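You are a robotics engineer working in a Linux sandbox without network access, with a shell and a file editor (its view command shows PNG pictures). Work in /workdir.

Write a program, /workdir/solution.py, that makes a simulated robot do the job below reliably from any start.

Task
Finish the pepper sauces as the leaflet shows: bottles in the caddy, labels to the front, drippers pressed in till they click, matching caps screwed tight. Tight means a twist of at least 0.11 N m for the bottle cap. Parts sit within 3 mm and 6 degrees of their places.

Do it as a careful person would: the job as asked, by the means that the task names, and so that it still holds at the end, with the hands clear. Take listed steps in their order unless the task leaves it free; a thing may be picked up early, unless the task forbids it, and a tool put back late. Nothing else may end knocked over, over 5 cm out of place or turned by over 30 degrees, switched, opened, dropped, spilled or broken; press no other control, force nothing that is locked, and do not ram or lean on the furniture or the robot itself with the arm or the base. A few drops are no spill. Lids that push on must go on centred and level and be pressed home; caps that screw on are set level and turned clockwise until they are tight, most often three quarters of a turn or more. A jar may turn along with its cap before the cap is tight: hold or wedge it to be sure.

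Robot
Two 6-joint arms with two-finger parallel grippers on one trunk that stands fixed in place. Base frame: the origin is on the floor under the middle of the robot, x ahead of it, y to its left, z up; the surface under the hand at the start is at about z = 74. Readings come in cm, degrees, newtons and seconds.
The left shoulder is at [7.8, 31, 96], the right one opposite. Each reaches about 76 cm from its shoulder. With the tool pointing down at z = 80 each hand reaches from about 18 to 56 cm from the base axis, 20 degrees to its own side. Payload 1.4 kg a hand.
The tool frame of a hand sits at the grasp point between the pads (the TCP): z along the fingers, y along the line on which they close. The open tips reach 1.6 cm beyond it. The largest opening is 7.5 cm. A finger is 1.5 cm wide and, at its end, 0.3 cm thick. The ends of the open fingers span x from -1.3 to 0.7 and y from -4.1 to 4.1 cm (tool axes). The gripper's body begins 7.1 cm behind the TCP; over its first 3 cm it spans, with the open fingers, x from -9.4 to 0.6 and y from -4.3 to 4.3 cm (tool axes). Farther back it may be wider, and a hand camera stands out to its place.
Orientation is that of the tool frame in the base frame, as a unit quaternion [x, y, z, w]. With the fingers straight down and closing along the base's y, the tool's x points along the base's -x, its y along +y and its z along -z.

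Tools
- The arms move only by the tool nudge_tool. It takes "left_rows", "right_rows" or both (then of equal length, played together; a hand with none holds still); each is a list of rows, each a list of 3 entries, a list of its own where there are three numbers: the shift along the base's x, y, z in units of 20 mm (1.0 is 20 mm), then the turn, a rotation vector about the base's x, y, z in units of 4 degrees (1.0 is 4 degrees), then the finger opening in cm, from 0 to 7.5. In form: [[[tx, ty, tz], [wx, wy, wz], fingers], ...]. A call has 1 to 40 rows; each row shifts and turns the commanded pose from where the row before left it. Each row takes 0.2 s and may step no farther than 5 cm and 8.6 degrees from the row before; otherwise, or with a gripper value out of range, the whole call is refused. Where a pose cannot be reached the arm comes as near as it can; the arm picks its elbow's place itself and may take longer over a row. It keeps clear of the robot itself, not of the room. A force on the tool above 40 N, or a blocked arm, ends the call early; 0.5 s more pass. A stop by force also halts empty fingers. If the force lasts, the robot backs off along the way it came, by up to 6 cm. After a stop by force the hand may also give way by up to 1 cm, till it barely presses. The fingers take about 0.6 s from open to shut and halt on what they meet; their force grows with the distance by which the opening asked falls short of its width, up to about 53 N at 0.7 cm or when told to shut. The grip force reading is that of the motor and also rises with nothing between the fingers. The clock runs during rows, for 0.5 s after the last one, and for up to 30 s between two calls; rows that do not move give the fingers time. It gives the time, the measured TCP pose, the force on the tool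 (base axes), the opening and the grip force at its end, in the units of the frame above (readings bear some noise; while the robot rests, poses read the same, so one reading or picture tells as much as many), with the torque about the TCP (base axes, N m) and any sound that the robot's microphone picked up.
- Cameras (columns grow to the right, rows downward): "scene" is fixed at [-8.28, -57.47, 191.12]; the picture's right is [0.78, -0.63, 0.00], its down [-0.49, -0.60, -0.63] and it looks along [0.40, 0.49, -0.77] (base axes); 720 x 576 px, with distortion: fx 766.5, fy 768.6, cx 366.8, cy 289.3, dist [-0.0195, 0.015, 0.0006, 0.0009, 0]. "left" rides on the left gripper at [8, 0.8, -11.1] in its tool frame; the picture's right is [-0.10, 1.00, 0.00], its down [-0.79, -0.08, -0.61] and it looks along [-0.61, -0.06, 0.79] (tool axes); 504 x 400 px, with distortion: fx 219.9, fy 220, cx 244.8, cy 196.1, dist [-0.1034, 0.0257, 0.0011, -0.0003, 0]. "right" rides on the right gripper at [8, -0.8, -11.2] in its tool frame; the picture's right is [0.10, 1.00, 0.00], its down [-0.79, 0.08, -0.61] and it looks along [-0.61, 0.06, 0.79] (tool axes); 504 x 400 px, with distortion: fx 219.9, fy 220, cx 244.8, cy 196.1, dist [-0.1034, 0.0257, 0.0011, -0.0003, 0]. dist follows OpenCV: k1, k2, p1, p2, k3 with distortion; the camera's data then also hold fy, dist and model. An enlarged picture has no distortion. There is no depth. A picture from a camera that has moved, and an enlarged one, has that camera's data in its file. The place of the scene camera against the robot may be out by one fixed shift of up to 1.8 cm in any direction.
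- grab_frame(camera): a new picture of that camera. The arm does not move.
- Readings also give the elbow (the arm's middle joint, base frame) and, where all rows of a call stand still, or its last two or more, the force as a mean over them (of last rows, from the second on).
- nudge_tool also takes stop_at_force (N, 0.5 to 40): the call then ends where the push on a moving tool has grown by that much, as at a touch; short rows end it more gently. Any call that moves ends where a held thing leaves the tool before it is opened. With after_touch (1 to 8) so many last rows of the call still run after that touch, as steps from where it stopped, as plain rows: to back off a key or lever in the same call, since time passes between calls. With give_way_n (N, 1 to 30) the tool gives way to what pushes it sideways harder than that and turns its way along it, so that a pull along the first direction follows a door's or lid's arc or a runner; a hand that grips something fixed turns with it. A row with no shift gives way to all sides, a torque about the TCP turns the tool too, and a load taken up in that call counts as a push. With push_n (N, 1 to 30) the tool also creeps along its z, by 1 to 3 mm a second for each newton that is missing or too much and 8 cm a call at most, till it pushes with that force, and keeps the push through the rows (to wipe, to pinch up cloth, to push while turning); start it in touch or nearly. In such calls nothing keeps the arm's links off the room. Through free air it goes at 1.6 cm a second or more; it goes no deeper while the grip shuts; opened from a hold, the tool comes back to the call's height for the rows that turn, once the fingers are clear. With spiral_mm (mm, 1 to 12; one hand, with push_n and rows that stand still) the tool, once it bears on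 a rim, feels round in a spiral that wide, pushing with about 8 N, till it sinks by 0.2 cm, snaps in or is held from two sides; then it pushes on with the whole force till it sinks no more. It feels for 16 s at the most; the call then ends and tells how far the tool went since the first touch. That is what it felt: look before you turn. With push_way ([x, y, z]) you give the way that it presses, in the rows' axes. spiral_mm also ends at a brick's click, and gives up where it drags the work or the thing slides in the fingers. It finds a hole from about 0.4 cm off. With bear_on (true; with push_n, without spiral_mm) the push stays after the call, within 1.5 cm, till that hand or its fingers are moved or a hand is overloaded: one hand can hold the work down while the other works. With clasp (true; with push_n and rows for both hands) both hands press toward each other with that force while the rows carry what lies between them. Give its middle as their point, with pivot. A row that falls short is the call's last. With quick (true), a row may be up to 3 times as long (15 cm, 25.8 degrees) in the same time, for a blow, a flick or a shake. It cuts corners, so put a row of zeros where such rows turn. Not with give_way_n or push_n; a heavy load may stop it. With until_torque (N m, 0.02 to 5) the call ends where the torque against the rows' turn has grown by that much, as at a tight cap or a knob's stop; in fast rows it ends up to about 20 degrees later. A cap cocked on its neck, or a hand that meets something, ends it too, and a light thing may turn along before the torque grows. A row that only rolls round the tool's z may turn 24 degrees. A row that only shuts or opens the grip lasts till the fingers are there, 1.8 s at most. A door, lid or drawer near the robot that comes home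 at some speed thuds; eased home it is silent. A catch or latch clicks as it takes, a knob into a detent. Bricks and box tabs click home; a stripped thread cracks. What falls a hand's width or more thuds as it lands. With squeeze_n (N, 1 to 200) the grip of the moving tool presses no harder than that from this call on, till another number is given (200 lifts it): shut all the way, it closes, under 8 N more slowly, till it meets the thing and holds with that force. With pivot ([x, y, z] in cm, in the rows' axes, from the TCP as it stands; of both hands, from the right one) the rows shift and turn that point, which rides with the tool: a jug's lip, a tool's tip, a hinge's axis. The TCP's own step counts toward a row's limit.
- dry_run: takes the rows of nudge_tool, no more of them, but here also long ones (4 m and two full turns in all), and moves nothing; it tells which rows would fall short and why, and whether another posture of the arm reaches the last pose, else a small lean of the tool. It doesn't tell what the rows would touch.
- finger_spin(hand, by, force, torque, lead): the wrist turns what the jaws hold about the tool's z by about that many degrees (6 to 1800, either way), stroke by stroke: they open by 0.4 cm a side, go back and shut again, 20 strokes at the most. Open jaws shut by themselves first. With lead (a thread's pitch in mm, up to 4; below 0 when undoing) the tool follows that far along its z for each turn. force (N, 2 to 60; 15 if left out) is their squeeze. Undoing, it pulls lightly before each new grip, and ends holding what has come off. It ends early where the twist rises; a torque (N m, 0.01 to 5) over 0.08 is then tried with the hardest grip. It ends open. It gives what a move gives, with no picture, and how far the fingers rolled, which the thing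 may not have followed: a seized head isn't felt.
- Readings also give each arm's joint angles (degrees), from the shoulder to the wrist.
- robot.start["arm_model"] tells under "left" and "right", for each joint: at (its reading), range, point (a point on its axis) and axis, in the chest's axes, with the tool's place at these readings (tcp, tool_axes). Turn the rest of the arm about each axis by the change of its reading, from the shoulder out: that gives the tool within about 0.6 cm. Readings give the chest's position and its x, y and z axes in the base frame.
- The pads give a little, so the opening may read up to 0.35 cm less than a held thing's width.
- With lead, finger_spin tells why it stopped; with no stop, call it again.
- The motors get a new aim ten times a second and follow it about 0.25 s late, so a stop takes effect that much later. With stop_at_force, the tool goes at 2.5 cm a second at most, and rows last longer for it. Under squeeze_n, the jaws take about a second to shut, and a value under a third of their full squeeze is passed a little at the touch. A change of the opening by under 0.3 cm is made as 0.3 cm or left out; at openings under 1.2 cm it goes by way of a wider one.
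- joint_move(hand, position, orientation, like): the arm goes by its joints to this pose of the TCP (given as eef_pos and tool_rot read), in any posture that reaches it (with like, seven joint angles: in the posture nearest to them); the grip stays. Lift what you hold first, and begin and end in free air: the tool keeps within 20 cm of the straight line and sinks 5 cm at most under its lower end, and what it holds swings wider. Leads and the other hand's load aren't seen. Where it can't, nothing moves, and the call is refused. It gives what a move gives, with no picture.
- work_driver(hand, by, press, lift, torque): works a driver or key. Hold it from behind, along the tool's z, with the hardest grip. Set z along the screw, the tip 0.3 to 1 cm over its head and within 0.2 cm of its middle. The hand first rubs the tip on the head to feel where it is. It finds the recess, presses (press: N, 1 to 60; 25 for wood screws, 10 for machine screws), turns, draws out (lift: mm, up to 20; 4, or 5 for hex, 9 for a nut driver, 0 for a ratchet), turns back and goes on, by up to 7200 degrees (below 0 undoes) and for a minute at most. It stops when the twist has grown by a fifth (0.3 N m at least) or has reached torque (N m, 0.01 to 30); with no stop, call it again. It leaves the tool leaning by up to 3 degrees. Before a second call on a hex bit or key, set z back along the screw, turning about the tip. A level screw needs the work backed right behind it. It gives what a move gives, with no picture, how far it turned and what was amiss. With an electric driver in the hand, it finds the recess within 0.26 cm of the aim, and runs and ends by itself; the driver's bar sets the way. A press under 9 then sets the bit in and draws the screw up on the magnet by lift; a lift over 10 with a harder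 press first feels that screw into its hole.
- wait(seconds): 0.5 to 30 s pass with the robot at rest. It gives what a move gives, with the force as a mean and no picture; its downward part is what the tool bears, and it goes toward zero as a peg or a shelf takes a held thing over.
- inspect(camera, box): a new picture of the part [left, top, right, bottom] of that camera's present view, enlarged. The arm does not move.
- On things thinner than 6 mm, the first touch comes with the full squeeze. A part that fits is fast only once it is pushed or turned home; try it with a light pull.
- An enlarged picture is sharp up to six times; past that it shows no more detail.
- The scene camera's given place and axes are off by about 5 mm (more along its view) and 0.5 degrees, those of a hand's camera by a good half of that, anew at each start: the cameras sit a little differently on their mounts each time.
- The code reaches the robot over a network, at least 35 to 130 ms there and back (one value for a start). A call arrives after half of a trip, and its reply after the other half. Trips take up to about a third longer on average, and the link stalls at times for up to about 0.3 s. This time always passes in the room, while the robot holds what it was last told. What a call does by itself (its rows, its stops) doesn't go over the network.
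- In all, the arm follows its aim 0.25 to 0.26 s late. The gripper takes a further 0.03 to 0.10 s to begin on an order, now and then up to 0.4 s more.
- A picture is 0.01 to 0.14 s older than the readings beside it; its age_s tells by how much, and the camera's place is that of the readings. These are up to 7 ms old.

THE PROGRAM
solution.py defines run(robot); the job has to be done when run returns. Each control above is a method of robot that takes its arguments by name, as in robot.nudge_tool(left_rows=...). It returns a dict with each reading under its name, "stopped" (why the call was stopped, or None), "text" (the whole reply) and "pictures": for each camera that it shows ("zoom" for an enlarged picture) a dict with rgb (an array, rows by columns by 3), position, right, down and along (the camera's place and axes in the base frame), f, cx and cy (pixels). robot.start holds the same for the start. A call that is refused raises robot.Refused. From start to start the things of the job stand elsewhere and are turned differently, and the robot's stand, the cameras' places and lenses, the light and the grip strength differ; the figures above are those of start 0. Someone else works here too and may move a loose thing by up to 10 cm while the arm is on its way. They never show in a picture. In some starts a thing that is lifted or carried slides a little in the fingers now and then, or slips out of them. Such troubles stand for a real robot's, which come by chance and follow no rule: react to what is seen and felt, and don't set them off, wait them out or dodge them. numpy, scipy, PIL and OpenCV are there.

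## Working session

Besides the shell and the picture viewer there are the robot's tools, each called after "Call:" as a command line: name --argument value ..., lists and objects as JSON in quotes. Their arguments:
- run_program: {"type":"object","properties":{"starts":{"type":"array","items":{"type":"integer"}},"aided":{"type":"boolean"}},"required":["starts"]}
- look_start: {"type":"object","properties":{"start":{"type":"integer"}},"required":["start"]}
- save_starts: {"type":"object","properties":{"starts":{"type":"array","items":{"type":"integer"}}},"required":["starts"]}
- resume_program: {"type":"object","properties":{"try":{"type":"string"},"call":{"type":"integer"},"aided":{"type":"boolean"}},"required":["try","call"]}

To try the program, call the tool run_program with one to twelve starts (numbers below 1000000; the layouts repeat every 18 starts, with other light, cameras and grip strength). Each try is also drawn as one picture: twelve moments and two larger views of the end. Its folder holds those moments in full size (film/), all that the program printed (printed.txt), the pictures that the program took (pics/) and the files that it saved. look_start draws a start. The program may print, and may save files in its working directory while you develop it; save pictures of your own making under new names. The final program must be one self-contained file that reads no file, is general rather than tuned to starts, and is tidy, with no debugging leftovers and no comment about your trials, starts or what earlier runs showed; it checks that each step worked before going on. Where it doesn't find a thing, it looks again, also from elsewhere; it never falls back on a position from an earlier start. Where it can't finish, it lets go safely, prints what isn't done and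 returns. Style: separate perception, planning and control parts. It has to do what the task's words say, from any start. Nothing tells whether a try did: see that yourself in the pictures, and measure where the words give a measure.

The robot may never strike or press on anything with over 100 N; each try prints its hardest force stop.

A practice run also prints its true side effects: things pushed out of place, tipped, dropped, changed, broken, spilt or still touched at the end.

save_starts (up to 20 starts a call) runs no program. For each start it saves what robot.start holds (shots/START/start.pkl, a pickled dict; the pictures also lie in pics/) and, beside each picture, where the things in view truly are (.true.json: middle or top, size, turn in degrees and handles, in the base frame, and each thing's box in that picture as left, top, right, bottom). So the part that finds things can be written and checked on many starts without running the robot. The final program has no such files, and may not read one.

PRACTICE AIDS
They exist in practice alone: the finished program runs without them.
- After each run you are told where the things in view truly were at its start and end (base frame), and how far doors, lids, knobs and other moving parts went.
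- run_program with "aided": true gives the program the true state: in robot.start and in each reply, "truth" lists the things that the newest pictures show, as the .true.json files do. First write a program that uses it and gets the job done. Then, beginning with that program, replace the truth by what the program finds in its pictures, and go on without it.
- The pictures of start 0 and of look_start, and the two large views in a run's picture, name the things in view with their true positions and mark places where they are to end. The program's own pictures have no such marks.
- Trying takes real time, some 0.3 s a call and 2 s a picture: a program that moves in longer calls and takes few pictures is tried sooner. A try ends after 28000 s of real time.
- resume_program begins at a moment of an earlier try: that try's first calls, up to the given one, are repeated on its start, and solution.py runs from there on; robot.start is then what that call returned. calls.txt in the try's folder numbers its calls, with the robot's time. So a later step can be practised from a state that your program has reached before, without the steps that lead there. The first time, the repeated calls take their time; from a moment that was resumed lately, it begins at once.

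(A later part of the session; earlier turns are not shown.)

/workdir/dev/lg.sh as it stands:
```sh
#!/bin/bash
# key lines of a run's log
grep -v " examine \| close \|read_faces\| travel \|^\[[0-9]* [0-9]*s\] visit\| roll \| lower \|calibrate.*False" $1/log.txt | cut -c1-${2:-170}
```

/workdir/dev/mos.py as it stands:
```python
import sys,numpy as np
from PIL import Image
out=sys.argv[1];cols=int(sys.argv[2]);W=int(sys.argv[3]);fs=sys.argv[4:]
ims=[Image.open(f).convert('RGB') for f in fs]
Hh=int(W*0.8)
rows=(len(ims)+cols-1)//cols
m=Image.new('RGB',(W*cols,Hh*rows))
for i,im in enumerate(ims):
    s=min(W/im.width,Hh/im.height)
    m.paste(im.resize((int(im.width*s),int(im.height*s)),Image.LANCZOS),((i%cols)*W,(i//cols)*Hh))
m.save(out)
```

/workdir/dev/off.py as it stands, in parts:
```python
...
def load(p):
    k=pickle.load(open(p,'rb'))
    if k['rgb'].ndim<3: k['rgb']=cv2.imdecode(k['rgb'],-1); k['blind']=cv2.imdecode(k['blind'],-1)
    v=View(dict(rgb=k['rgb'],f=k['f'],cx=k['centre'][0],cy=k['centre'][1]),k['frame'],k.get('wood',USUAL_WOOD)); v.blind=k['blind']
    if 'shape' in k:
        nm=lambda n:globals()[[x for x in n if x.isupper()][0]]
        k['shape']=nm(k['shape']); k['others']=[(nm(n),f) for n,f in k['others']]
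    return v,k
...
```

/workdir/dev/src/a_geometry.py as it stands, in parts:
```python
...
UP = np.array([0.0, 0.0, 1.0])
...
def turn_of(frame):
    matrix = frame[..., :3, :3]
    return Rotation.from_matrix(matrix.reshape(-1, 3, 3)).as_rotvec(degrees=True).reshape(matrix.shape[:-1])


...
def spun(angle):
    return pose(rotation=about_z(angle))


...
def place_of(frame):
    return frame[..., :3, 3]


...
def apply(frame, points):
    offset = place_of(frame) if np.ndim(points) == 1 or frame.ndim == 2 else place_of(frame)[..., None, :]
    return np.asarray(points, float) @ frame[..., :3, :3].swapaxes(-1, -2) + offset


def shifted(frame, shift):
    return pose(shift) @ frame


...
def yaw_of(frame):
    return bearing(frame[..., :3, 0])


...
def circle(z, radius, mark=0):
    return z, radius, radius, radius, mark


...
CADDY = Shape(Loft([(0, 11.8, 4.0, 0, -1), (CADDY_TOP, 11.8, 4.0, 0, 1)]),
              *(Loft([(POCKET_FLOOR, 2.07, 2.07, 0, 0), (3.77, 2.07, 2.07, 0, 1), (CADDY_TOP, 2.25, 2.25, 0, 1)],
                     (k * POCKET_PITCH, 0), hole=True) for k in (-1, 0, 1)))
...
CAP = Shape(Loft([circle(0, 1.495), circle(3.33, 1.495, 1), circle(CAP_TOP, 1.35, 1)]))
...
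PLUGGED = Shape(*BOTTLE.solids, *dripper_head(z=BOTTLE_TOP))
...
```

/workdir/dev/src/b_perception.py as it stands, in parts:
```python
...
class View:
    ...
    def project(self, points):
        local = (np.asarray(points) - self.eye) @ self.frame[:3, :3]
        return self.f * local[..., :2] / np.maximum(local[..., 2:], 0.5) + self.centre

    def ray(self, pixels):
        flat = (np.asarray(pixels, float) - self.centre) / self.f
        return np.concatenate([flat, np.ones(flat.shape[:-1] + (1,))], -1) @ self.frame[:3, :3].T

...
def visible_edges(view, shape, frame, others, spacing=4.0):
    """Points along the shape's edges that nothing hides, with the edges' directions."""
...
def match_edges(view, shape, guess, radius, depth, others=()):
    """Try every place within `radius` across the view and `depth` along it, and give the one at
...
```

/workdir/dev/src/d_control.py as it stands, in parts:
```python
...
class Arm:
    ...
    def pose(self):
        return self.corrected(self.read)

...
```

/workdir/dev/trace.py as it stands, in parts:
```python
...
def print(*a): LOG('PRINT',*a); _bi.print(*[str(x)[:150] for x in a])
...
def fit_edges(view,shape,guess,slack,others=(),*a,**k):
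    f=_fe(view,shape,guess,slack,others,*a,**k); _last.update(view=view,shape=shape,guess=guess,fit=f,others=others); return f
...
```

```bash
cd /workdir/runs; grep -n "set_cap" 025_start16/log.txt | head -3; awk '/set_cap/{f=1} f' 025_start16/log.txt | grep -v "examine\|read_faces" | head -70 | cut -c1-200
```

```text
295:[300 557] set_cap green
326:[331 611] RECOVER the green cap did not go over the neck ['attempt:1743', 'set_cap:1668']
327:[334 619] set_cap green
[300 557] set_cap green
[300 557]     grasp 2.1 right [ 51.3 -29.5  76.2] h0 t30
[300 557] pick right green cap 
[301 562]     travel r [ 47.8 -29.5  82.3] h0 t30 miss [0.45 0.01 0.28]
[309 570]   v133 close green cap  True sh 0.92 n 283 moved [-0.06  0.05  0.05] turn [ 0.2  0.2 -0.1] tilt 0.2 local [ 51.77 -29.93  74.13]
[310 572]     grip (0, 25) -> 2.93 at [ 51.7 -29.9  76.4] h0 t29
[311 573]   v134 close green cap held True sh 0.94 n 185 moved [-0.01  0.05  0.  ] turn [ 0.2  0.1 -0. ] tilt 0.4 local [1.05 0.05 2.01]
[313 576]   v135 close green cap held True sh 0.95 n 184 moved [-0.02 -0.    0.01] turn [-0.3 -0.3  0.1] tilt 0.7 local [1.04 0.03 2.  ]
[313 576] align right green bottle   
[314 584]     travel r [32.6  6.  92.6] h51 t29 miss [-0.22 -0.01 -0.22]
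[317 588]   v137 close green cap held True sh 1.00 n 129 moved [ 0.03  0.07 -0.03] turn [ 0.1  0.1 -0.1] tilt 0.2 local [1.   0.04 2.06]
[317 588]   v138 close green bottle  True sh 0.67 n 171 moved [-0.04 -0.16  0.03] turn [-0.2  0.7 -0.5] tilt 0.7 local [7.35 0.06 1.03]
[317 588]     see_neck [-0.13 -0.39  2.74]
[319 591]   v139 close green cap held True sh 1.00 n 140 moved [-0.01 -0.01  0.  ] turn [0.  0.1 0. ] tilt 0.9 local [1.   0.04 2.06]
[319 591]   v140 close green bottle  True sh 0.67 n 156 moved [ 0.15 -0.07 -0.18] turn [-0.1  0.4 -0.2] tilt 1.2 local [ 7.26 -0.07  0.85]
[319 591]     see_neck [ 0.16 -0.28  2.2 ]
[324 598]   v141 close green cap held True sh 0.99 n 145 moved [-0.01 -0.01  0.01] turn [-0.  -0.   0.1] tilt 0.7 local [1.01 0.04 2.04]
[324 598]   v142 close green bottle  True sh 0.56 n 124 moved [ 0.05  0.12 -0.01] turn [-0.  -0.2  0.2] tilt 0.9 local [ 7.37 -0.14  0.84]
[324 598]     see_neck [-0.06 -0.    1.37]
[327 603]     lower [32.23  6.59 90.26] force [-1.3 -0.5  1.5]
[328 605]     lower [32.25  6.58 90.18] force [-1.8 -2.6  5.1]
[329 608]     lower [32.21  6.49 88.98] force [-0.1 -1.6  0.1]
[330 611]     lower [32.2   6.48 88.84] force [-1.4 -1.3  2. ]
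[331 611]   v143 close green cap held True sh 0.72 n 128 moved [-0.15 -0.2   0.2 ] turn [-0.3  0.5 -0. ] tilt 3.4 local [1.14 0.03 1.76]
[331 611]   v144 close green bottle  True sh 0.90 n 111 moved [ 0.07  0.24 -0.31] turn [ 0.3  0.2 -0.5] tilt 1.1 local [ 7.59 -0.24  0.52]
[331 611]     see_neck [0.36 0.42 0.01]
[331 611] PRINT Starting over: the green cap did not go over the neck
[331 611] RECOVER the green cap did not go over the neck ['attempt:1743', 'set_cap:1668']
[334 619] set_cap green
[334 619] align right green bottle   
[335 621]     travel r [32.5  6.9 92.3] h51 t29 miss [0.14 0.12 0.2 ]
[338 624]   v146 close green cap held True sh 1.00 n 123 moved [ 0.12  0.16 -0.18] turn [-1.9  1.   0.1] tilt 2.6 local [1.06 0.04 2.02]
[338 624]   v147 close green bottle  True sh 0.61 n 157 moved [-0.08 -0.05 -0.03] turn [-0.   0.6 -0.2] tilt 0.6 local [7.46 0.09 0.97]
[338 624]     see_neck [-0.35 -0.56  2.54]
[340 627]   v148 close green cap held True sh 1.00 n 136 moved [-0.02 -0.03  0.01] turn [-0.1 -0.   0. ] tilt 0.7 local [1.08 0.03 1.99]
[340 627]   v149 close green bottle  True sh 0.67 n 151 moved [ 0.23  0.38 -0.35] turn [ 0.4 -0.1 -0.1] tilt 0.6 local [ 7.81 -0.18  0.62]
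[340 627]     see_neck [0.09 0.2  2.24]
[351 646]     settle missed [ 0.06  0.01 -0.33] [-0.73 -0.43  0.77]
[352 647]   v150 close green cap held True sh 1.00 n 139 moved [-0.01 -0.01  0.  ] turn [-0.   0.   0.1] tilt 1.5 local [1.09 0.03 1.98]
[352 647]   v151 close green bottle  True sh 0.67 n 152 moved [ 0.08  0.01 -0.1 ] turn [0.1 0.3 0. ] tilt 0.9 local [ 7.81 -0.26  0.53]
[352 647]     see_neck [ 0.11 -0.18  1.77]
[362 668]     settle missed [-0.1  -0.07 -0.13] [-0.48  0.41  0.83]
[363 671]     lower [32.4   7.02 90.49] force [-1.2 -1.8  3.6]
[364 674]     lower [32.49  7.08 90.36] force [-1.6 -3.8  6. ]
[365 674]   v152 close green cap held True sh 0.73 n 101 moved [ 0.09  0.14 -0.08] turn [ 0.5 -0.3 -0.1] tilt 1.3 local [0.99 0.05 2.14]
[365 674]   v153 close green bottle  True sh 0.70 n 162 moved [-0.06 -0.03 -0.11] turn [-0.2  0.   0.2] tilt 0.8 local [ 7.79 -0.2   0.42]
[365 674]     see_neck [-0.44 -0.43  1.34]
[365 674] PRINT Starting over: the green cap did not go over the neck
[365 674] RECOVER the green cap did not go over the neck ['attempt:1743', 'set_cap:1668']
[368 682] set_cap green
[368 682] align right green bottle   
[369 684]     travel r [32.2  6.7 92.5] h51 t31 miss [-0.04  0.07  0.31]
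[371 686]   v155 close green cap held True sh 0.73 n 93 moved [-0.    0.01 -0.01] turn [-0.   0.2 -0.1] tilt 0.9 local [0.99 0.06 2.15]
[371 687]   v156 close green bottle  True sh 0.67 n 172 moved [-0.04 -0.12 -0.04] turn [-0.2  0.9 -0.8] tilt 0.9 local [7.38 0.06 0.96]
[371 687]     see_neck [-0.25 -0.27  2.56]
[373 689]   v157 close green cap held True sh 0.69 n 94 moved [ 0. -0.  0.] turn [ 0.2  0.3 -0.1] tilt 1.0 local [0.99 0.05 2.15]
[373 689]   v158 close green bottle  True sh 0.65 n 152 moved [ 0.03  0.2  -0.17] turn [-0.1  0.1 -0. ] tilt 1.0 local [7.58 0.   0.79]
[373 689]     see_neck [-0.07  0.11  2.21]
[381 700]   v159 close green cap held True sh 0.72 n 105 moved [-0.02 -0.02  0.01] turn [ 0.1  0.2 -0.1] tilt 1.3 local [1.01 0.05 2.13]
[381 700]   v160 close green bottle  True sh 0.62 n 141 moved [-0.03 -0.18 -0.06] turn [-0.5  0.3 -0.5] tilt 1.6 local [7.41 0.05 0.72]
[381 700]     see_neck [-0.07 -0.14  1.43]
[382 702]     lower [32.05  6.61 90.11] force [-0.8 -1.1  1.1]
[383 704]     lower [31.99  6.53 89.42] force [-0.6 -0.2  0.5]
[384 707]     lower [32.02  6.58 88.77] force [-0.4 -1.1  0.4]
[385 707]   v161 close green cap held True sh 0.63 n 114 moved [-0.19 -0.27  0.23] turn [-0.9  0.6  0. ] tilt 3.9 local [1.19 0.04 1.76]
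[385 707]   v162 close green bottle  True sh 0.93 n 118 moved [ 0.13  0.3  -0.26] turn [ 0.7 -0.3 -0.3] tilt 1.0 local [ 7.69 -0.11  0.46]
[385 707]     see_neck [ 0.33  0.38 -0.04]
[385 707] PRINT Starting over: the green cap did not go over the neck
[385 707] RECOVER the green cap did not go over the neck ['attempt:1743', 'set_cap:1668']
[388 716] set_cap green
```

```bash
cd /workdir/dev; ./lg.sh ../runs/025_start1 | head -80
```

```text
[0 0] survey
[3 4]     calibrate left True [0.11 0.2  0.16]
[4 4]     calibrate right True [-0.05 -0.08  0.41]
[24 22] visit green bottle
[26 27] visit yellow bottle
[28 30] visit red bottle
[30 34] visit dripper rest
[33 40] visit green cap
[35 45] visit yellow cap
[37 48] visit red cap
[39 51] visit caddy
[43 58] read_front caddy
[43 58]     survey edge 30.5
[43 58] bring_caddy_near
[43 59] slide 
[43 59]     slide_grip to [38.55 -7.34 74.1 ] strain 3.1 right caddy [56.6 -7.9 77.9] h13 t20
[51 74]     grip (0, 25) -> 3.32 at [56.6 -8.  77.8] h13 t20
[54 86]     grip (5.5,) -> 5.52 at [ 40.3 -11.   77.7] h12 t23
[56 89] set_bottle green
[56 89] read_front green bottle
[56 89] PRINT Starting over: the green bottle cannot be grasped
[56 89] RECOVER the green bottle cannot be grasped ['attempt:1743', 'set_bottle:1587', 'fetch:1536']
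[59 92]     grip (7.119999999999999,) -> 7.12 at [ 36.5 -11.8  85.4] h13 t22
[60 94] set_bottle green
[60 94] read_front green bottle
[60 94] PRINT Starting over: the green bottle cannot be grasped
[60 94] RECOVER the green bottle cannot be grasped ['attempt:1743', 'set_bottle:1587', 'fetch:1536']
[63 97]     grip (7.5,) -> 7.52 at [ 34.1 -12.3  91.7] h13 t22
[64 99] set_bottle green
[64 99] read_front green bottle
[64 99] PRINT Starting over: the green bottle cannot be grasped
[64 99] RECOVER the green bottle cannot be grasped ['attempt:1743', 'set_bottle:1587', 'fetch:1536']
[66 101] set_bottle green
[66 101] read_front green bottle
[66 101] PRINT Starting over: the green bottle cannot be grasped
[66 101] RECOVER the green bottle cannot be grasped ['attempt:1743', 'set_bottle:1587', 'fetch:1536']
[68 103] set_bottle green
[68 103] read_front green bottle
[68 103] PRINT Starting over: the green bottle cannot be grasped
[68 103] RECOVER the green bottle cannot be grasped ['attempt:1743', 'set_bottle:1587', 'fetch:1536']
[70 105] set_bottle green
[70 105] read_front green bottle
[70 105] PRINT Starting over: the green bottle cannot be grasped
[70 105] finish
[71 108] put_caddy_back
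[71 108] slide 
[71 108]     slide_grip to [55.55 -4.34 74.1 ] strain 45.0 right caddy [ 40.4 -10.9  77.8] h12 t20
[82 123]     grip (0, 25) -> 3.32 at [ 40.4 -11.1  77.9] h12 t20
[85 136]     grip (5.5,) -> 5.52 at [56.3 -7.8 78.1] h13 t17
[87 139] finish
[88 143] PRINT Not done: set the green bottle in the caddy; set the yellow bottle in the caddy; set the red bottle in the caddy; press a dripper into the green bottle; pr
```

```bash
cd /workdir/runs/025_start16; ls | head -30; python3 /workdir/dev/mos.py /tmp/m.png 3 560 v0138.jpg v0140.jpg v0141.jpg v0142.jpg v0143.jpg v0144.jpg; cat /workdir/dev/off.py
```

```text
calls.txt
film
film.png
k0135.pkl
k0136.pkl
k0137.pkl
k0138.pkl
k0139.pkl
k0140.pkl
k0141.pkl
k0142.pkl
k0143.pkl
k0144.pkl
k0145.pkl
k0146.pkl
k0147.pkl
k0148.pkl
k0149.pkl
k0150.pkl
k0151.pkl
k0152.pkl
k0153.pkl
k0154.pkl
k0155.pkl
k0156.pkl
k0157.pkl
k0158.pkl
k0159.pkl
k0160.pkl
k0161.pkl
import glob,pickle,sys,re
exec(''.join(open(f).read() for f in sorted(glob.glob('/workdir/dev/src/*.py'))))
from PIL import Image
np.set_printoptions(precision=2,suppress=True,linewidth=200)
def load(p):
    k=pickle.load(open(p,'rb'))
    if k['rgb'].ndim<3: k['rgb']=cv2.imdecode(k['rgb'],-1); k['blind']=cv2.imdecode(k['blind'],-1)
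    v=View(dict(rgb=k['rgb'],f=k['f'],cx=k['centre'][0],cy=k['centre'][1]),k['frame'],k.get('wood',USUAL_WOOD)); v.blind=k['blind']
    if 'shape' in k:
        nm=lambda n:globals()[[x for x in n if x.isupper()][0]]
        k['shape']=nm(k['shape']); k['others']=[(nm(n),f) for n,f in k['others']]
    return v,k
def draw(view,shape,frame,others=()):
    im=view.rgb.copy()
    for p in view.project(apply(frame,visible_edges(view,shape,frame,others)[0])): cv2.circle(im,(int(round(p[0])),int(round(p[1]))),0,(0,255,255),-1)
    return im
```

View /tmp/m.png

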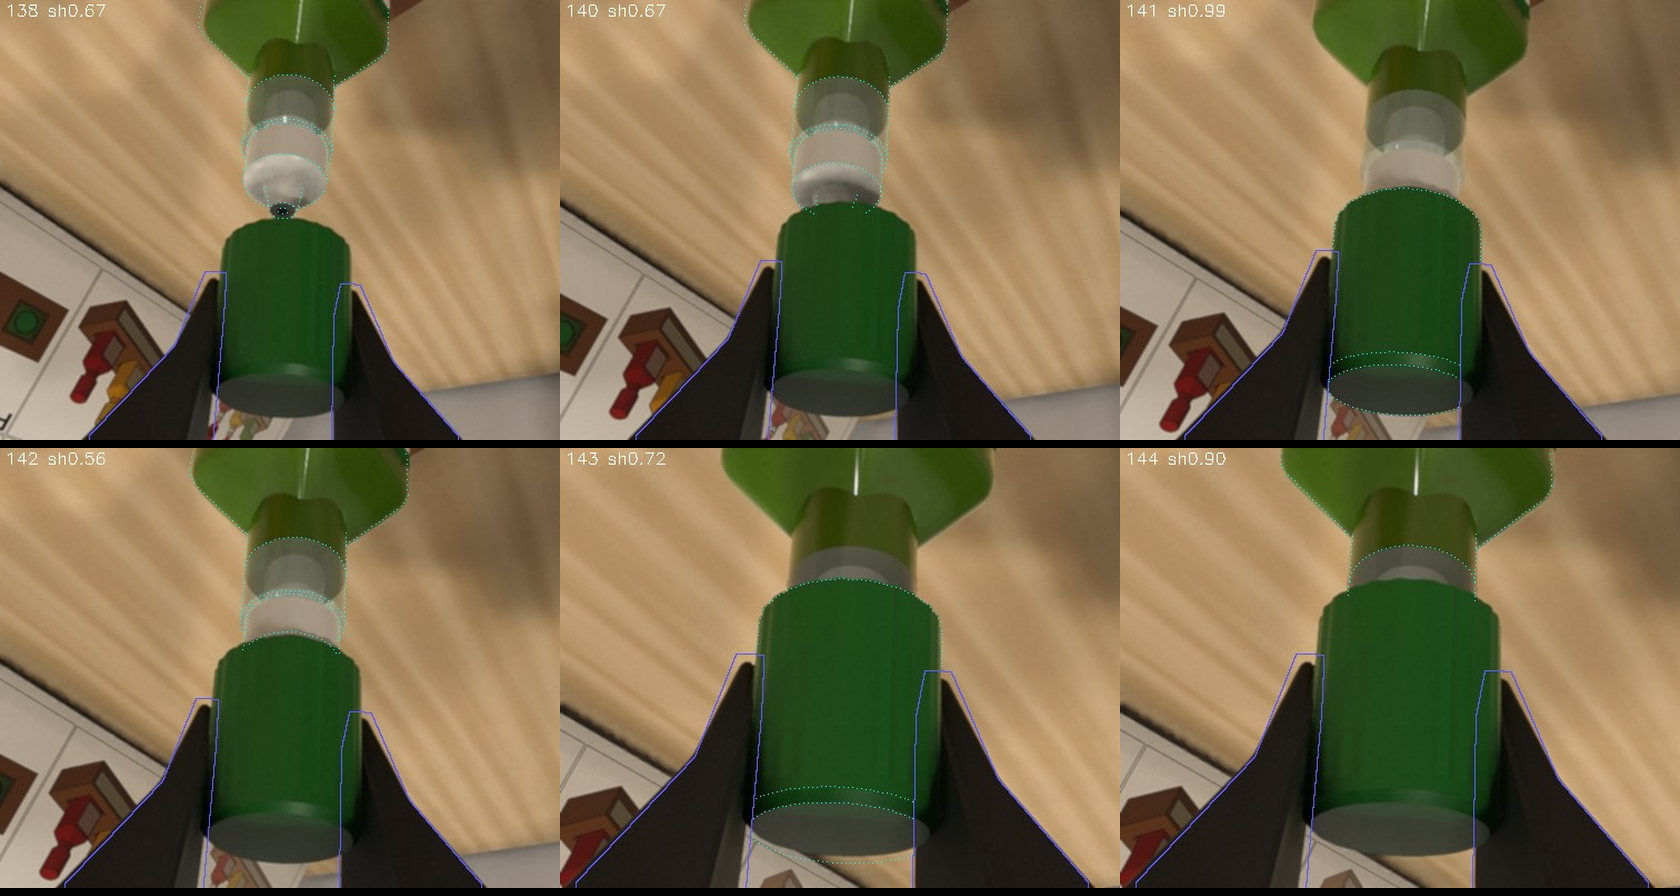

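```bash
cd /workdir/dev; cat > /tmp/z.py <<'E'
exec(open('/workdir/dev/off.py').read())
ims=[]
for n in (138,140,142):
    v,k=load('/workdir/runs/025_start16/k%04d.pkl'%n)
    T=k['T']; c=v.project(apply(T,[0,0,11.3])); s=5
    x0,y0=int(c[0]-55),int(c[1]-95)
    crop=v.rgb[max(y0,0):y0+190,x0:x0+110]; y0=max(y0,0)
    im=cv2.resize(crop,None,fx=s,fy=s,interpolation=cv2.INTER_CUBIC).copy()
    for p in v.project(apply(T,visible_edges(v,k['shape'],T,k['others'])[0])):
        cv2.circle(im,(int((p[0]-x0+.5)*s),int((p[1]-y0+.5)*s)),2,(0,255,255),-1)
    ims.append(np.pad(im,((0,950-im.shape[0]),(0,0),(0,0))))
    print(v.f,v.size,norm(v.eye-apply(T,[0,0,11.8])),(v.eye-apply(T,[0,0,11.8])))
Image.fromarray(np.hstack(ims)).save('/tmp/m.png')
E
python3 /tmp/z.py
```

```text
556.7 [504 396] 16.07273290555455 [-6.71 -9.92 10.72]
597.9 [504 396] 15.93291371048756 [-6.9  -9.95 10.35]
632.2 [504 396] 15.461793947753064 [ -6.67 -10.21   9.51]
```

View /tmp/m.png

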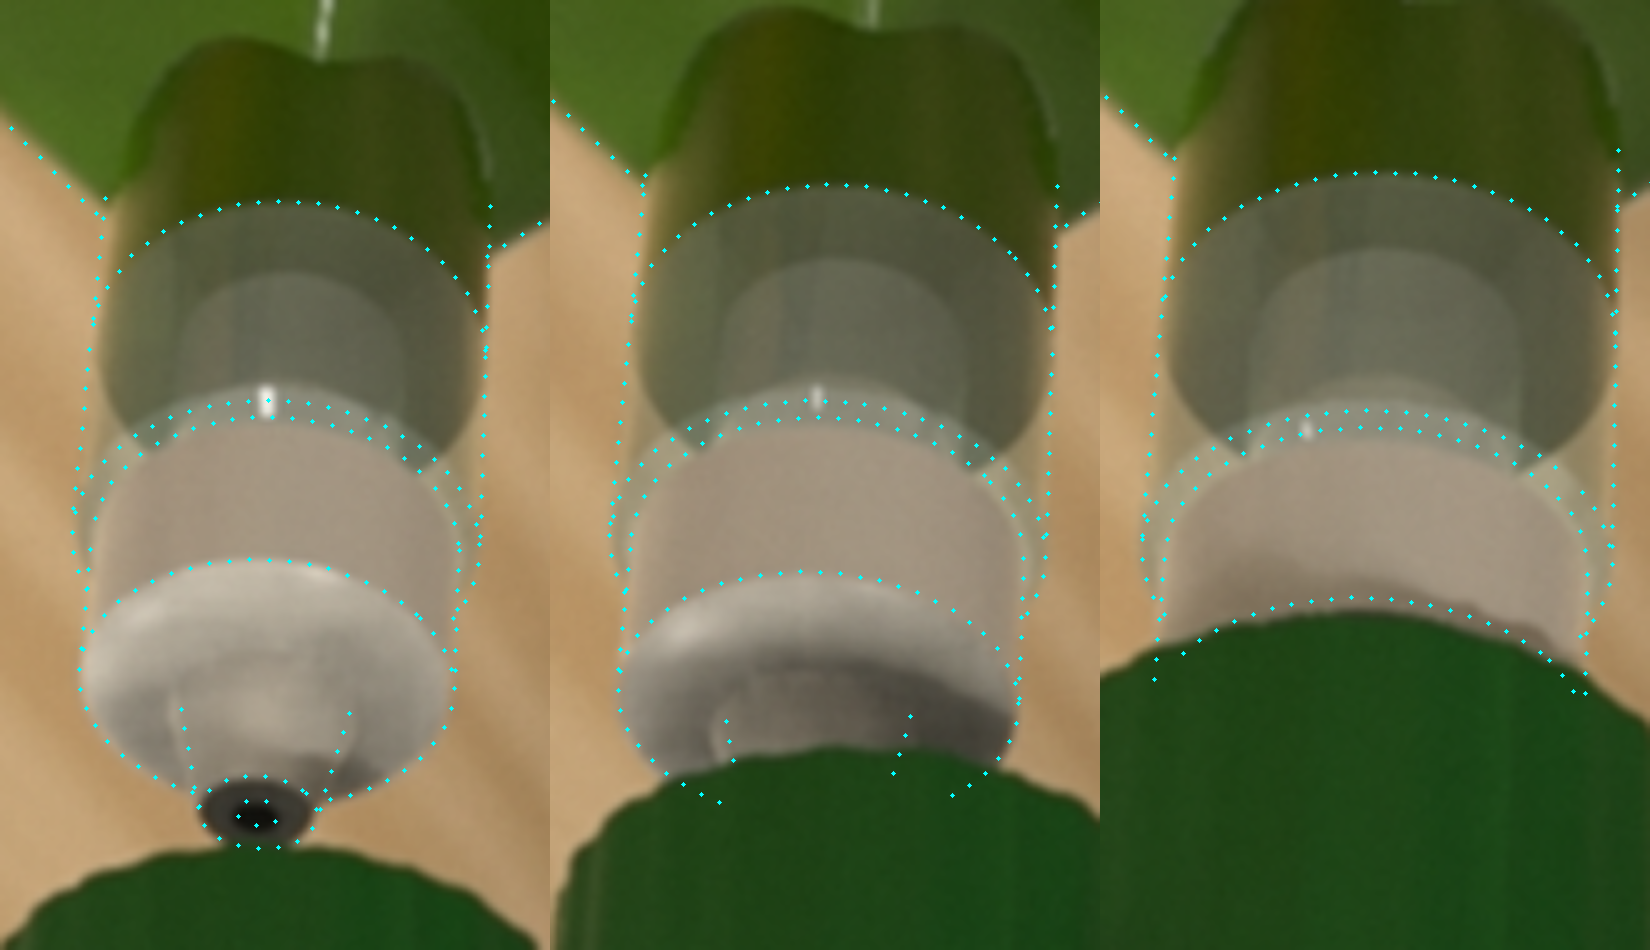

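```bash
cd /workdir/dev; cat > /tmp/z.py <<'E'
exec(open('/workdir/dev/off.py').read())
for p in sorted(glob.glob('/workdir/runs/025_start16/k*.pkl')):
    v,k=load(p)
    if k['shape'] is not PLUGGED: continue
    cad=[f for s,f in k['others'] if s is CADDY][0]
    T=k['T']; loc=inv(cad)@T
    seat=cad@pose([7.5,0,1.0])@spun(round(yaw_of(loc)/90)*90)
    top=np.array([0,0,11.8]); ray=apply(seat,top)-v.eye; ray/=norm(ray); h=ray*[1,1,0]; h/=norm(h); s=np.cross(UP,h)
    out=[]
    for sl in ((0.3,0.3,0.3,.5,.5,1),(0.3,0.3,0.1,.5,.5,1),(0.3,0.3,0.03,.5,.5,1)):
        g=match_edges(v,PLUGGED,seat,0.9,0.25,k['others'])
        d=place_of(g-seat); g=shifted(g,-ray*d[2]/ray[2])
        f=fit_edges(v,PLUGGED,g,np.array(sl),k['others'])
        d=apply(f.frame,top)-apply(seat,top)
        out.append('%5.2f %5.2f %5.2f sh%.2f'%(d@h,d@s,d[2],f.share))
    d=apply(T,top)-apply(seat,top)
    print(p[-8:-4],'was %5.2f %5.2f %5.2f |'%(d@h,d@s,d[2]),' | '.join(out))
E
python3 /tmp/z.py
```

```text
0138 was -0.05 -0.15  0.03 | -0.03 -0.16  0.01 sh0.66 | -0.02 -0.16  0.01 sh0.66 | -0.02 -0.16  0.00 sh0.67
0140 was  0.03 -0.39 -0.15 | -0.00 -0.38 -0.13 sh0.62 | -0.06 -0.38 -0.06 sh0.64 | -0.11 -0.38 -0.02 sh0.60
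0142 was  0.13 -0.32 -0.16 |  0.28 -0.31 -0.33 sh0.69 |  0.12 -0.32 -0.18 sh0.66 | -0.05 -0.32 -0.03 sh0.61
0144 was  0.34 -0.31 -0.48 |  0.31 -0.31 -0.45 sh0.90 |  0.06 -0.29 -0.23 sh0.72 | -0.21 -0.25 -0.01 sh0.61
0147 was -0.02 -0.06 -0.03 | -0.02 -0.06 -0.04 sh0.59 | -0.03 -0.06 -0.02 sh0.60 | -0.05 -0.06 -0.00 sh0.61
0149 was  0.34 -0.06 -0.38 |  0.31 -0.06 -0.35 sh0.65 |  0.10 -0.07 -0.14 sh0.56 | -0.02 -0.07 -0.02 sh0.58
0151 was  0.41 -0.18 -0.47 |  0.36 -0.18 -0.43 sh0.68 |  0.10 -0.17 -0.17 sh0.54 | -0.07 -0.17 -0.03 sh0.51
0153 was  0.40 -0.13 -0.59 |  0.32 -0.12 -0.51 sh0.68 |  0.02 -0.12 -0.22 sh0.55 | -0.22 -0.14 -0.01 sh0.44
0156 was  0.01 -0.16 -0.04 |  0.01 -0.16 -0.04 sh0.68 | -0.01 -0.16 -0.03 sh0.67 | -0.03 -0.16 -0.01 sh0.66
0158 was  0.23 -0.08 -0.21 |  0.30 -0.07 -0.31 sh0.63 |  0.12 -0.08 -0.11 sh0.60 |  0.03 -0.08 -0.03 sh0.60
0160 was  0.19 -0.15 -0.28 |  0.25 -0.14 -0.38 sh0.59 | -0.02 -0.14 -0.11 sh0.56 | -0.14 -0.12 -0.02 sh0.52
0162 was  0.35 -0.13 -0.54 |  0.32 -0.12 -0.52 sh0.89 | -0.24 -0.05 -0.10 sh0.58 | -0.37 -0.03 -0.00 sh0.57
0165 was -0.16 -0.15 -0.12 | -0.16 -0.15 -0.11 sh0.70 | -0.20 -0.15 -0.08 sh0.69 | -0.26 -0.15 -0.03 sh0.66
0167 was  0.16 -0.22 -0.40 |  0.12 -0.22 -0.37 sh0.65 | -0.11 -0.22 -0.15 sh0.55 | -0.25 -0.22 -0.03 sh0.54
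0169 was  0.19 -0.24 -0.46 |  0.14 -0.24 -0.42 sh0.68 | -0.10 -0.23 -0.20 sh0.61 | -0.34 -0.20 -0.02 sh0.51
0171 was  0.23 -0.20 -0.59 |  0.13 -0.20 -0.52 sh0.68 | -0.22 -0.18 -0.21 sh0.50 | -0.48 -0.14 -0.02 sh0.43
0174 was -0.19 -0.21  0.01 | -0.20 -0.21  0.01 sh0.69 | -0.20 -0.21  0.01 sh0.70 | -0.19 -0.21  0.00 sh0.71
0176 was -0.07 -0.24 -0.17 | -0.11 -0.24 -0.15 sh0.61 | -0.16 -0.24 -0.10 sh0.63 | -0.25 -0.24 -0.03 sh0.60
0178 was -0.01 -0.24 -0.22 |  0.14 -0.24 -0.40 sh0.65 | -0.21 -0.22 -0.09 sh0.56 | -0.30 -0.22 -0.02 sh0.52
0180 was  0.34 -0.24 -0.57 |  0.07 -0.21 -0.44 sh0.55 | -0.41 -0.17 -0.10 sh0.46 | -0.53 -0.16 -0.01 sh0.42
```

```bash
cd /workdir/dev; cat > /tmp/z.py <<'E'
exec(open('/workdir/dev/off.py').read())
for p in sorted(glob.glob('/workdir/runs/025_start16/k*.pkl')):
    v,k=load(p)
    if k['shape'] is not PLUGGED: continue
    cad=[f for s,f in k['others'] if s is CADDY][0]
    T=k['T']; loc=inv(cad)@T
    seat=cad@pose([7.5,0,1.0])@spun(round(yaw_of(loc)/90)*90)
    top=np.array([0,0,11.8]); ray=apply(seat,top)-v.eye; ray/=norm(ray); h=ray*[1,1,0]; h/=norm(h); s=np.cross(UP,h)
    out=[]
    for zc in (30,13.4,12.8,12.0):
        others=k['others']+[(CAP,T@pose([0,0,zc]))]
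        f=fit_edges(v,PLUGGED,T,np.array((0.6,0.6,0.6,.5,.5,1)),others)
        d=apply(f.frame,top)-apply(seat,top)
        out.append('%5.2f %5.2f %5.2f sh%.2f'%(d@h,d@s,d[2],f.share))
    print(p[-8:-4],' | '.join(out), v.eye, turn_of(v.frame))
E
python3 /tmp/z.py
```

```text
0138 -0.01 -0.16 -0.01 sh0.69 |  0.14 -0.15 -0.17 sh0.68 |  0.42 -0.15 -0.52 sh0.76 |  0.45 -0.14 -0.55 sh0.86 [25.29 -3.35 97.96] [ 36.29 129.92  84.9 ]
0140  0.03 -0.39 -0.15 sh0.66 |  0.15 -0.38 -0.29 sh0.62 |  0.30 -0.38 -0.47 sh0.77 |  0.33 -0.38 -0.50 sh0.87 [25.34 -3.45 97.41] [ 37.41 130.61  84.3 ]
0142  0.33 -0.32 -0.38 sh0.72 |  0.33 -0.32 -0.38 sh0.72 |  0.35 -0.31 -0.40 sh0.78 |  0.36 -0.31 -0.40 sh0.92 [25.57 -3.58 96.55] [ 37.18 130.62  84.32]
0144  0.38 -0.32 -0.51 sh0.92 |  0.38 -0.32 -0.51 sh0.92 |  0.38 -0.32 -0.51 sh0.92 |  0.38 -0.32 -0.51 sh0.92 [25.51 -3.36 95.13] [ 39.15 132.08  82.11]
0147  0.00 -0.05 -0.06 sh0.68 |  0.20 -0.05 -0.28 sh0.65 |  0.48 -0.04 -0.62 sh0.75 |  0.49 -0.04 -0.63 sh0.87 [25.66 -3.15 97.77] [ 37.1  130.32  85.88]
0149  0.43 -0.06 -0.45 sh0.64 |  0.45 -0.06 -0.48 sh0.68 |  0.45 -0.06 -0.48 sh0.74 |  0.47 -0.06 -0.49 sh0.89 [25.15 -3.71 96.69] [ 36.86 127.83  87.04]
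0151  0.45 -0.19 -0.51 sh0.68 |  0.45 -0.19 -0.50 sh0.68 |  0.46 -0.19 -0.52 sh0.77 |  0.48 -0.19 -0.53 sh0.94 [25.13 -3.41 95.92] [ 38.3  126.67  88.25]
0153  0.43 -0.13 -0.61 sh0.69 |  0.44 -0.13 -0.62 sh0.69 |  0.48 -0.13 -0.65 sh0.75 |  0.48 -0.13 -0.65 sh0.90 [25.41 -3.16 95.42] [ 37.79 126.33  87.83]
0156  0.04 -0.16 -0.07 sh0.68 |  0.16 -0.16 -0.19 sh0.65 |  0.52 -0.15 -0.59 sh0.78 |  0.52 -0.15 -0.59 sh0.89 [25.31 -3.65 97.44] [ 37.13 128.1   86.87]
0158  0.22 -0.08 -0.20 sh0.62 |  0.46 -0.07 -0.46 sh0.69 |  0.53 -0.07 -0.53 sh0.77 |  0.55 -0.07 -0.54 sh0.93 [25.05 -3.68 96.96] [ 37.65 127.66  86.16]
0160  0.22 -0.15 -0.30 sh0.65 |  0.22 -0.15 -0.30 sh0.65 |  0.44 -0.14 -0.56 sh0.69 |  0.49 -0.14 -0.60 sh0.82 [25.18 -3.58 96.08] [ 37.08 127.98  86.58]
0162  0.39 -0.13 -0.58 sh0.93 |  0.39 -0.13 -0.58 sh0.93 |  0.39 -0.13 -0.58 sh0.93 |  0.39 -0.13 -0.58 sh0.93 [25.22 -3.47 94.61] [ 37.67 129.95  84.34]
0165 -0.15 -0.15 -0.12 sh0.70 | -0.02 -0.15 -0.25 sh0.67 |  0.31 -0.14 -0.63 sh0.76 |  0.33 -0.14 -0.65 sh0.89 [25.3  -3.57 97.11] [ 35.69 127.74  87.65]
0167  0.29 -0.22 -0.53 sh0.64 |  0.30 -0.22 -0.53 sh0.69 |  0.32 -0.22 -0.55 sh0.75 |  0.32 -0.22 -0.55 sh0.92 [25.03 -3.86 96.02] [ 35.8  126.13  88.73]
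0169  0.25 -0.25 -0.51 sh0.68 |  0.25 -0.25 -0.51 sh0.69 |  0.28 -0.25 -0.54 sh0.78 |  0.29 -0.25 -0.54 sh0.94 [25.21 -3.78 95.13] [ 34.92 125.02  90.04]
0171  0.25 -0.21 -0.61 sh0.69 |  0.25 -0.21 -0.61 sh0.69 |  0.28 -0.21 -0.63 sh0.79 |  0.31 -0.21 -0.66 sh0.94 [25.17 -3.75 94.96] [ 34.94 125.22  89.84]
0174 -0.18 -0.21  0.00 sh0.71 | -0.04 -0.21 -0.13 sh0.65 |  0.30 -0.20 -0.49 sh0.75 |  0.34 -0.20 -0.53 sh0.87 [25.1  -3.75 96.72] [ 35.34 124.86  90.75]
0176 -0.06 -0.24 -0.18 sh0.66 |  0.02 -0.24 -0.25 sh0.64 |  0.28 -0.24 -0.51 sh0.72 |  0.33 -0.25 -0.55 sh0.90 [25.03 -4.02 95.92] [ 34.86 124.92  90.26]
0178  0.06 -0.25 -0.27 sh0.65 |  0.06 -0.25 -0.27 sh0.65 |  0.27 -0.25 -0.50 sh0.75 |  0.33 -0.26 -0.55 sh0.85 [25.   -3.94 95.34] [ 35.54 125.48  89.18]
0180  0.45 -0.25 -0.67 sh0.74 |  0.45 -0.25 -0.67 sh0.74 |  0.40 -0.25 -0.63 sh0.81 |  0.41 -0.24 -0.63 sh0.95 [25.03 -3.71 94.87] [ 36.32 125.41  88.58]
```

```bash
cd /workdir/runs; awk '/set_dripper/{f=1} /set_cap/{f=0} f' 025_start16/log.txt | grep -v "read_faces\|travel" | cut -c1-175 | head -48
```

```text
[184 332] set_dripper green
[184 332]     grasp 0.2 right [ 29.8 -29.4  77.4] h103 t0
[184 332] pick right dripper 
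[186 336]   v77 examine r dripper rest r3.0 sc 0.96 sh 1.00 n 158 at [ 28.64 -25.67  73.6 ] moved [-0.02 -1.14 -0.42] yaw 103.2 tilt 1.5 err [-3.1  1.8 -1.8  0.6 -0.7 -0.1]
[188 339]   v78 examine r dripper rest r0.6 sc 0.99 sh 0.99 n 166 at [ 28.62 -25.53  73.56] moved [-0.01  0.01 -0.17] yaw 103.4 tilt 0.9 err [-2.8  1.9 -2.2  0.7 -0.6  0. ]
[189 339]   v79 close dripper  True sh 0.91 n 261 moved [-0.02  0.04 -0.  ] turn [-0.6  0.3 -0. ] tilt 0.7 local [-4.96  0.01  1.6 ]
[192 342]   v80 close dripper  True sh 0.92 n 281 moved [-0.    0.22  0.01] turn [-0.1  0.   0. ] tilt 0.8 local [-4.74 -0.04  1.61]
[194 346]   v81 close dripper  True sh 0.91 n 280 moved [-0.04  0.01 -0.07] turn [-0.   0.2  0. ] tilt 0.9 local [-4.72  0.    1.55]
[197 359]     grip (0, 30) -> 1.84 at [ 30.  -30.1  77.2] h104 t1
[198 360]   v82 close dripper held True sh 0.90 n 197 moved [ 0.21 -0.04 -0.03] turn [-0.  -0.1 -0.2] tilt 0.8 local [0.05 0.04 1.96]
[200 364]   v83 close dripper held True sh 0.89 n 200 moved [0.03 0.05 0.03] turn [-0.3 -0.   0.1] tilt 1.1 local [0.07 0.04 1.93]
[200 364] align right green bottle   
[202 375]   v84 examine r caddy r3.0 sc 1.00 sh 0.81 n 266 at [32.76 -1.01 74.53] moved [-0.55  0.37  0.61] yaw 96.0 tilt 1.8 err [-2.4  1.9 -2.5  0.7 -0.6  0.2]
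[204 378]   v85 close dripper held True sh 0.90 n 162 moved [ 0.05 -0.03 -0.12] turn [0.1 0.4 0. ] tilt 0.5 local [0.01 0.05 2.05]
[204 378]   v86 close green bottle  True sh 0.87 n 253 moved [ 0.23 -0.04 -0.26] turn [ 0.6  0.3 -0.1] tilt 0.7 local [ 7.44 -0.22  0.74]
[204 378]     see_neck [ 0.09 -0.47  2.82]
[207 382]   v87 close dripper held True sh 0.89 n 173 moved [ 0.01 -0.   -0.01] turn [ 0.1 -0.1 -0.1] tilt 0.5 local [0.   0.05 2.06]
[207 382]   v88 close green bottle  True sh 0.84 n 234 moved [ 0.31 -0.15  0.16] turn [ 0.  -0.2 -0.2] tilt 0.7 local [ 7.26 -0.51  0.9 ]
[207 382]     see_neck [ 0.23 -0.32  1.34]
[209 385]   v89 close dripper held True sh 0.89 n 174 moved [-0.02  0.01  0.03] turn [0.1 0.1 0. ] tilt 0.6 local [0.03 0.05 2.03]
[209 385]   v90 close green bottle  True sh 0.87 n 257 moved [ 0.04 -0.04 -0.09] turn [-0.1 -0.1  0.1] tilt 0.5 local [ 7.22 -0.54  0.81]
[209 385]     see_neck [ 0.   -0.11  1.3 ]
[211 389]     lower [32.6   6.08 90.18] force [ 0.1 -1.7  1. ]
[212 390]     lower [32.52  5.99 89.53] force [-1.  -1.3  0.7]
[213 392]     lower [32.55  5.99 89.07] force [-1.  -0.7  1.2]
[214 393]   v91 close dripper held True sh 0.86 n 183 moved [ 0.02 -0.02 -0.03] turn [-0.2 -0.2 -0. ] tilt 1.5 local [-0.    0.05  2.06]
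[214 393]   v92 close green bottle  True sh 0.88 n 232 moved [-0.11 -0.04 -0.14] turn [-0.1 -0.2  0. ] tilt 0.5 local [ 7.2  -0.43  0.67]
[214 393]     see_neck [-0.01  0.02  0.18]
[215 397]     reply stopped in row 11 (right hand): the force on the tool changed by as mu ['heard: snap'] force [-0.4 -0.7  0.6] width 1.86
[217 400]     grip (3.6,) -> 3.55 at [32.5  6.2 89. ] h-40 t1
[219 402]   v93 close green bottle  True sh 0.80 n 376 moved [-0.25  0.24  0.32] turn [ 0.5  1.  -0.7] tilt 1.2 local [ 7.46 -0.21  0.99]
[219 402]   v94 close dripper  True sh 0.88 n 184 moved [ 0.01 -0.   -0.02] turn [0.2 0.2 0. ] tilt 1.5 local [-0.01  0.   11.78]
[219 402] set_dripper yellow
[219 403]     grasp 0.0 right [ 28.6 -25.5  77.1] h104 t0
[219 403] pick right dripper 
[222 411]   v95 examine r dripper rest r3.0 sc 0.99 sh 0.99 n 128 at [ 28.62 -25.48  73.7 ] moved [ 0.01  0.03 -0.06] yaw 104.7 tilt 0.6 err [-2.6  1.9 -2.5  0.7 -0.7 -0. ]
[225 415]   v96 examine r dripper rest r0.6 sc 0.99 sh 0.99 n 157 at [ 28.62 -25.31  73.8 ] moved [-0.    0.17  0.01] yaw 105.1 tilt 0.5 err [-2.5  1.8 -2.5  0.7 -0.7  0.1]
[226 415]   v97 close dripper  True sh 0.93 n 261 moved [-0.09  0.12 -0.12] turn [-0.4  0.1 -0. ] tilt 0.4 local [0.14 0.06 1.48]
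[228 417]   v98 close dripper  True sh 0.92 n 280 moved [-0.08 -0.01 -0.04] turn [-0.2  0.   0. ] tilt 0.5 local [0.15 0.14 1.44]
[230 420]   v99 close dripper  True sh 0.92 n 282 moved [ 0.02  0.03 -0.03] turn [-0.   0.   0.1] tilt 0.6 local [0.17 0.12 1.41]
[234 434]     grip (0, 30) -> 1.86 at [ 28.6 -25.1  77.2] h106 t0
[235 435]   v100 close dripper held True sh 0.91 n 210 moved [ 0.18 -0.04 -0.01] turn [ 0.2  0.2 -0. ] tilt 0.5 local [0.15 0.05 1.94]
[237 439]   v101 close dripper held True sh 0.91 n 207 moved [ 0.04  0.04 -0.  ] turn [-0.4 -0.2 -0.1] tilt 0.5 local [0.15 0.05 1.96]
[237 439] align right yellow bottle   
[239 447]   v102 examine r caddy r3.0 sc 1.00 sh 0.88 n 247 at [32.84 -1.15 74.05] moved [-0.06 -0.06 -0.29] yaw 96.1 tilt 0.3 err [-2.4  1.8 -2.5  0.7 -0.7  0.2]
[241 450]   v103 close dripper held True sh 0.89 n 154 moved [ 0.01  0.01 -0.04] turn [-0.1  0.2 -0. ] tilt 0.2 local [0.14 0.05 1.99]
[241 450]   v104 close yellow bottle  True sh 0.79 n 248 moved [ 0.05  0.17 -0.1 ] turn [0.6 0.2 0. ] tilt 0.6 local [ 0.16 -0.06  0.9 ]
[241 450]     see_neck [ 0.2  -0.12  2.64]
```

```bash
cd /workdir/dev; cat > /tmp/z.py <<'E'
exec(open('/workdir/dev/off.py').read())
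ims=[]
for n in (141,143,155):
    v,k=load('/workdir/runs/025_start16/k%04d.pkl'%n)
    T=k['T']; c=v.project(apply(T,[0,0,1.9])); w=int(v.f/13*2.0); s=540/(2*w)
    M=np.array([[s,0,270-s*c[0]],[0,s,400-s*c[1]]])
    im=cv2.warpAffine(v.rgb,M,(540,800),flags=cv2.INTER_CUBIC); im=np.uint8(255*(im/255)**0.6)
    for p in v.project(apply(T,visible_edges(v,k['shape'],T,k['others'])[0])):
        cv2.circle(im,tuple(int(x) for x in M@[*p,1]),2,(0,255,255),-1)
    ims.append(im)
    print(place_of(T-k['guess']),turn_of(T@inv(k['guess'])))
Image.fromarray(np.hstack(ims)).save('/tmp/m.png')
E
python3 /tmp/z.py
```

```text
[-0.01 -0.01  0.01] [-0.03 -0.03  0.08]
[-0.15 -0.2   0.2 ] [-0.29  0.5  -0.04]
[-0.    0.01 -0.01] [-0.03  0.17 -0.1 ]
```

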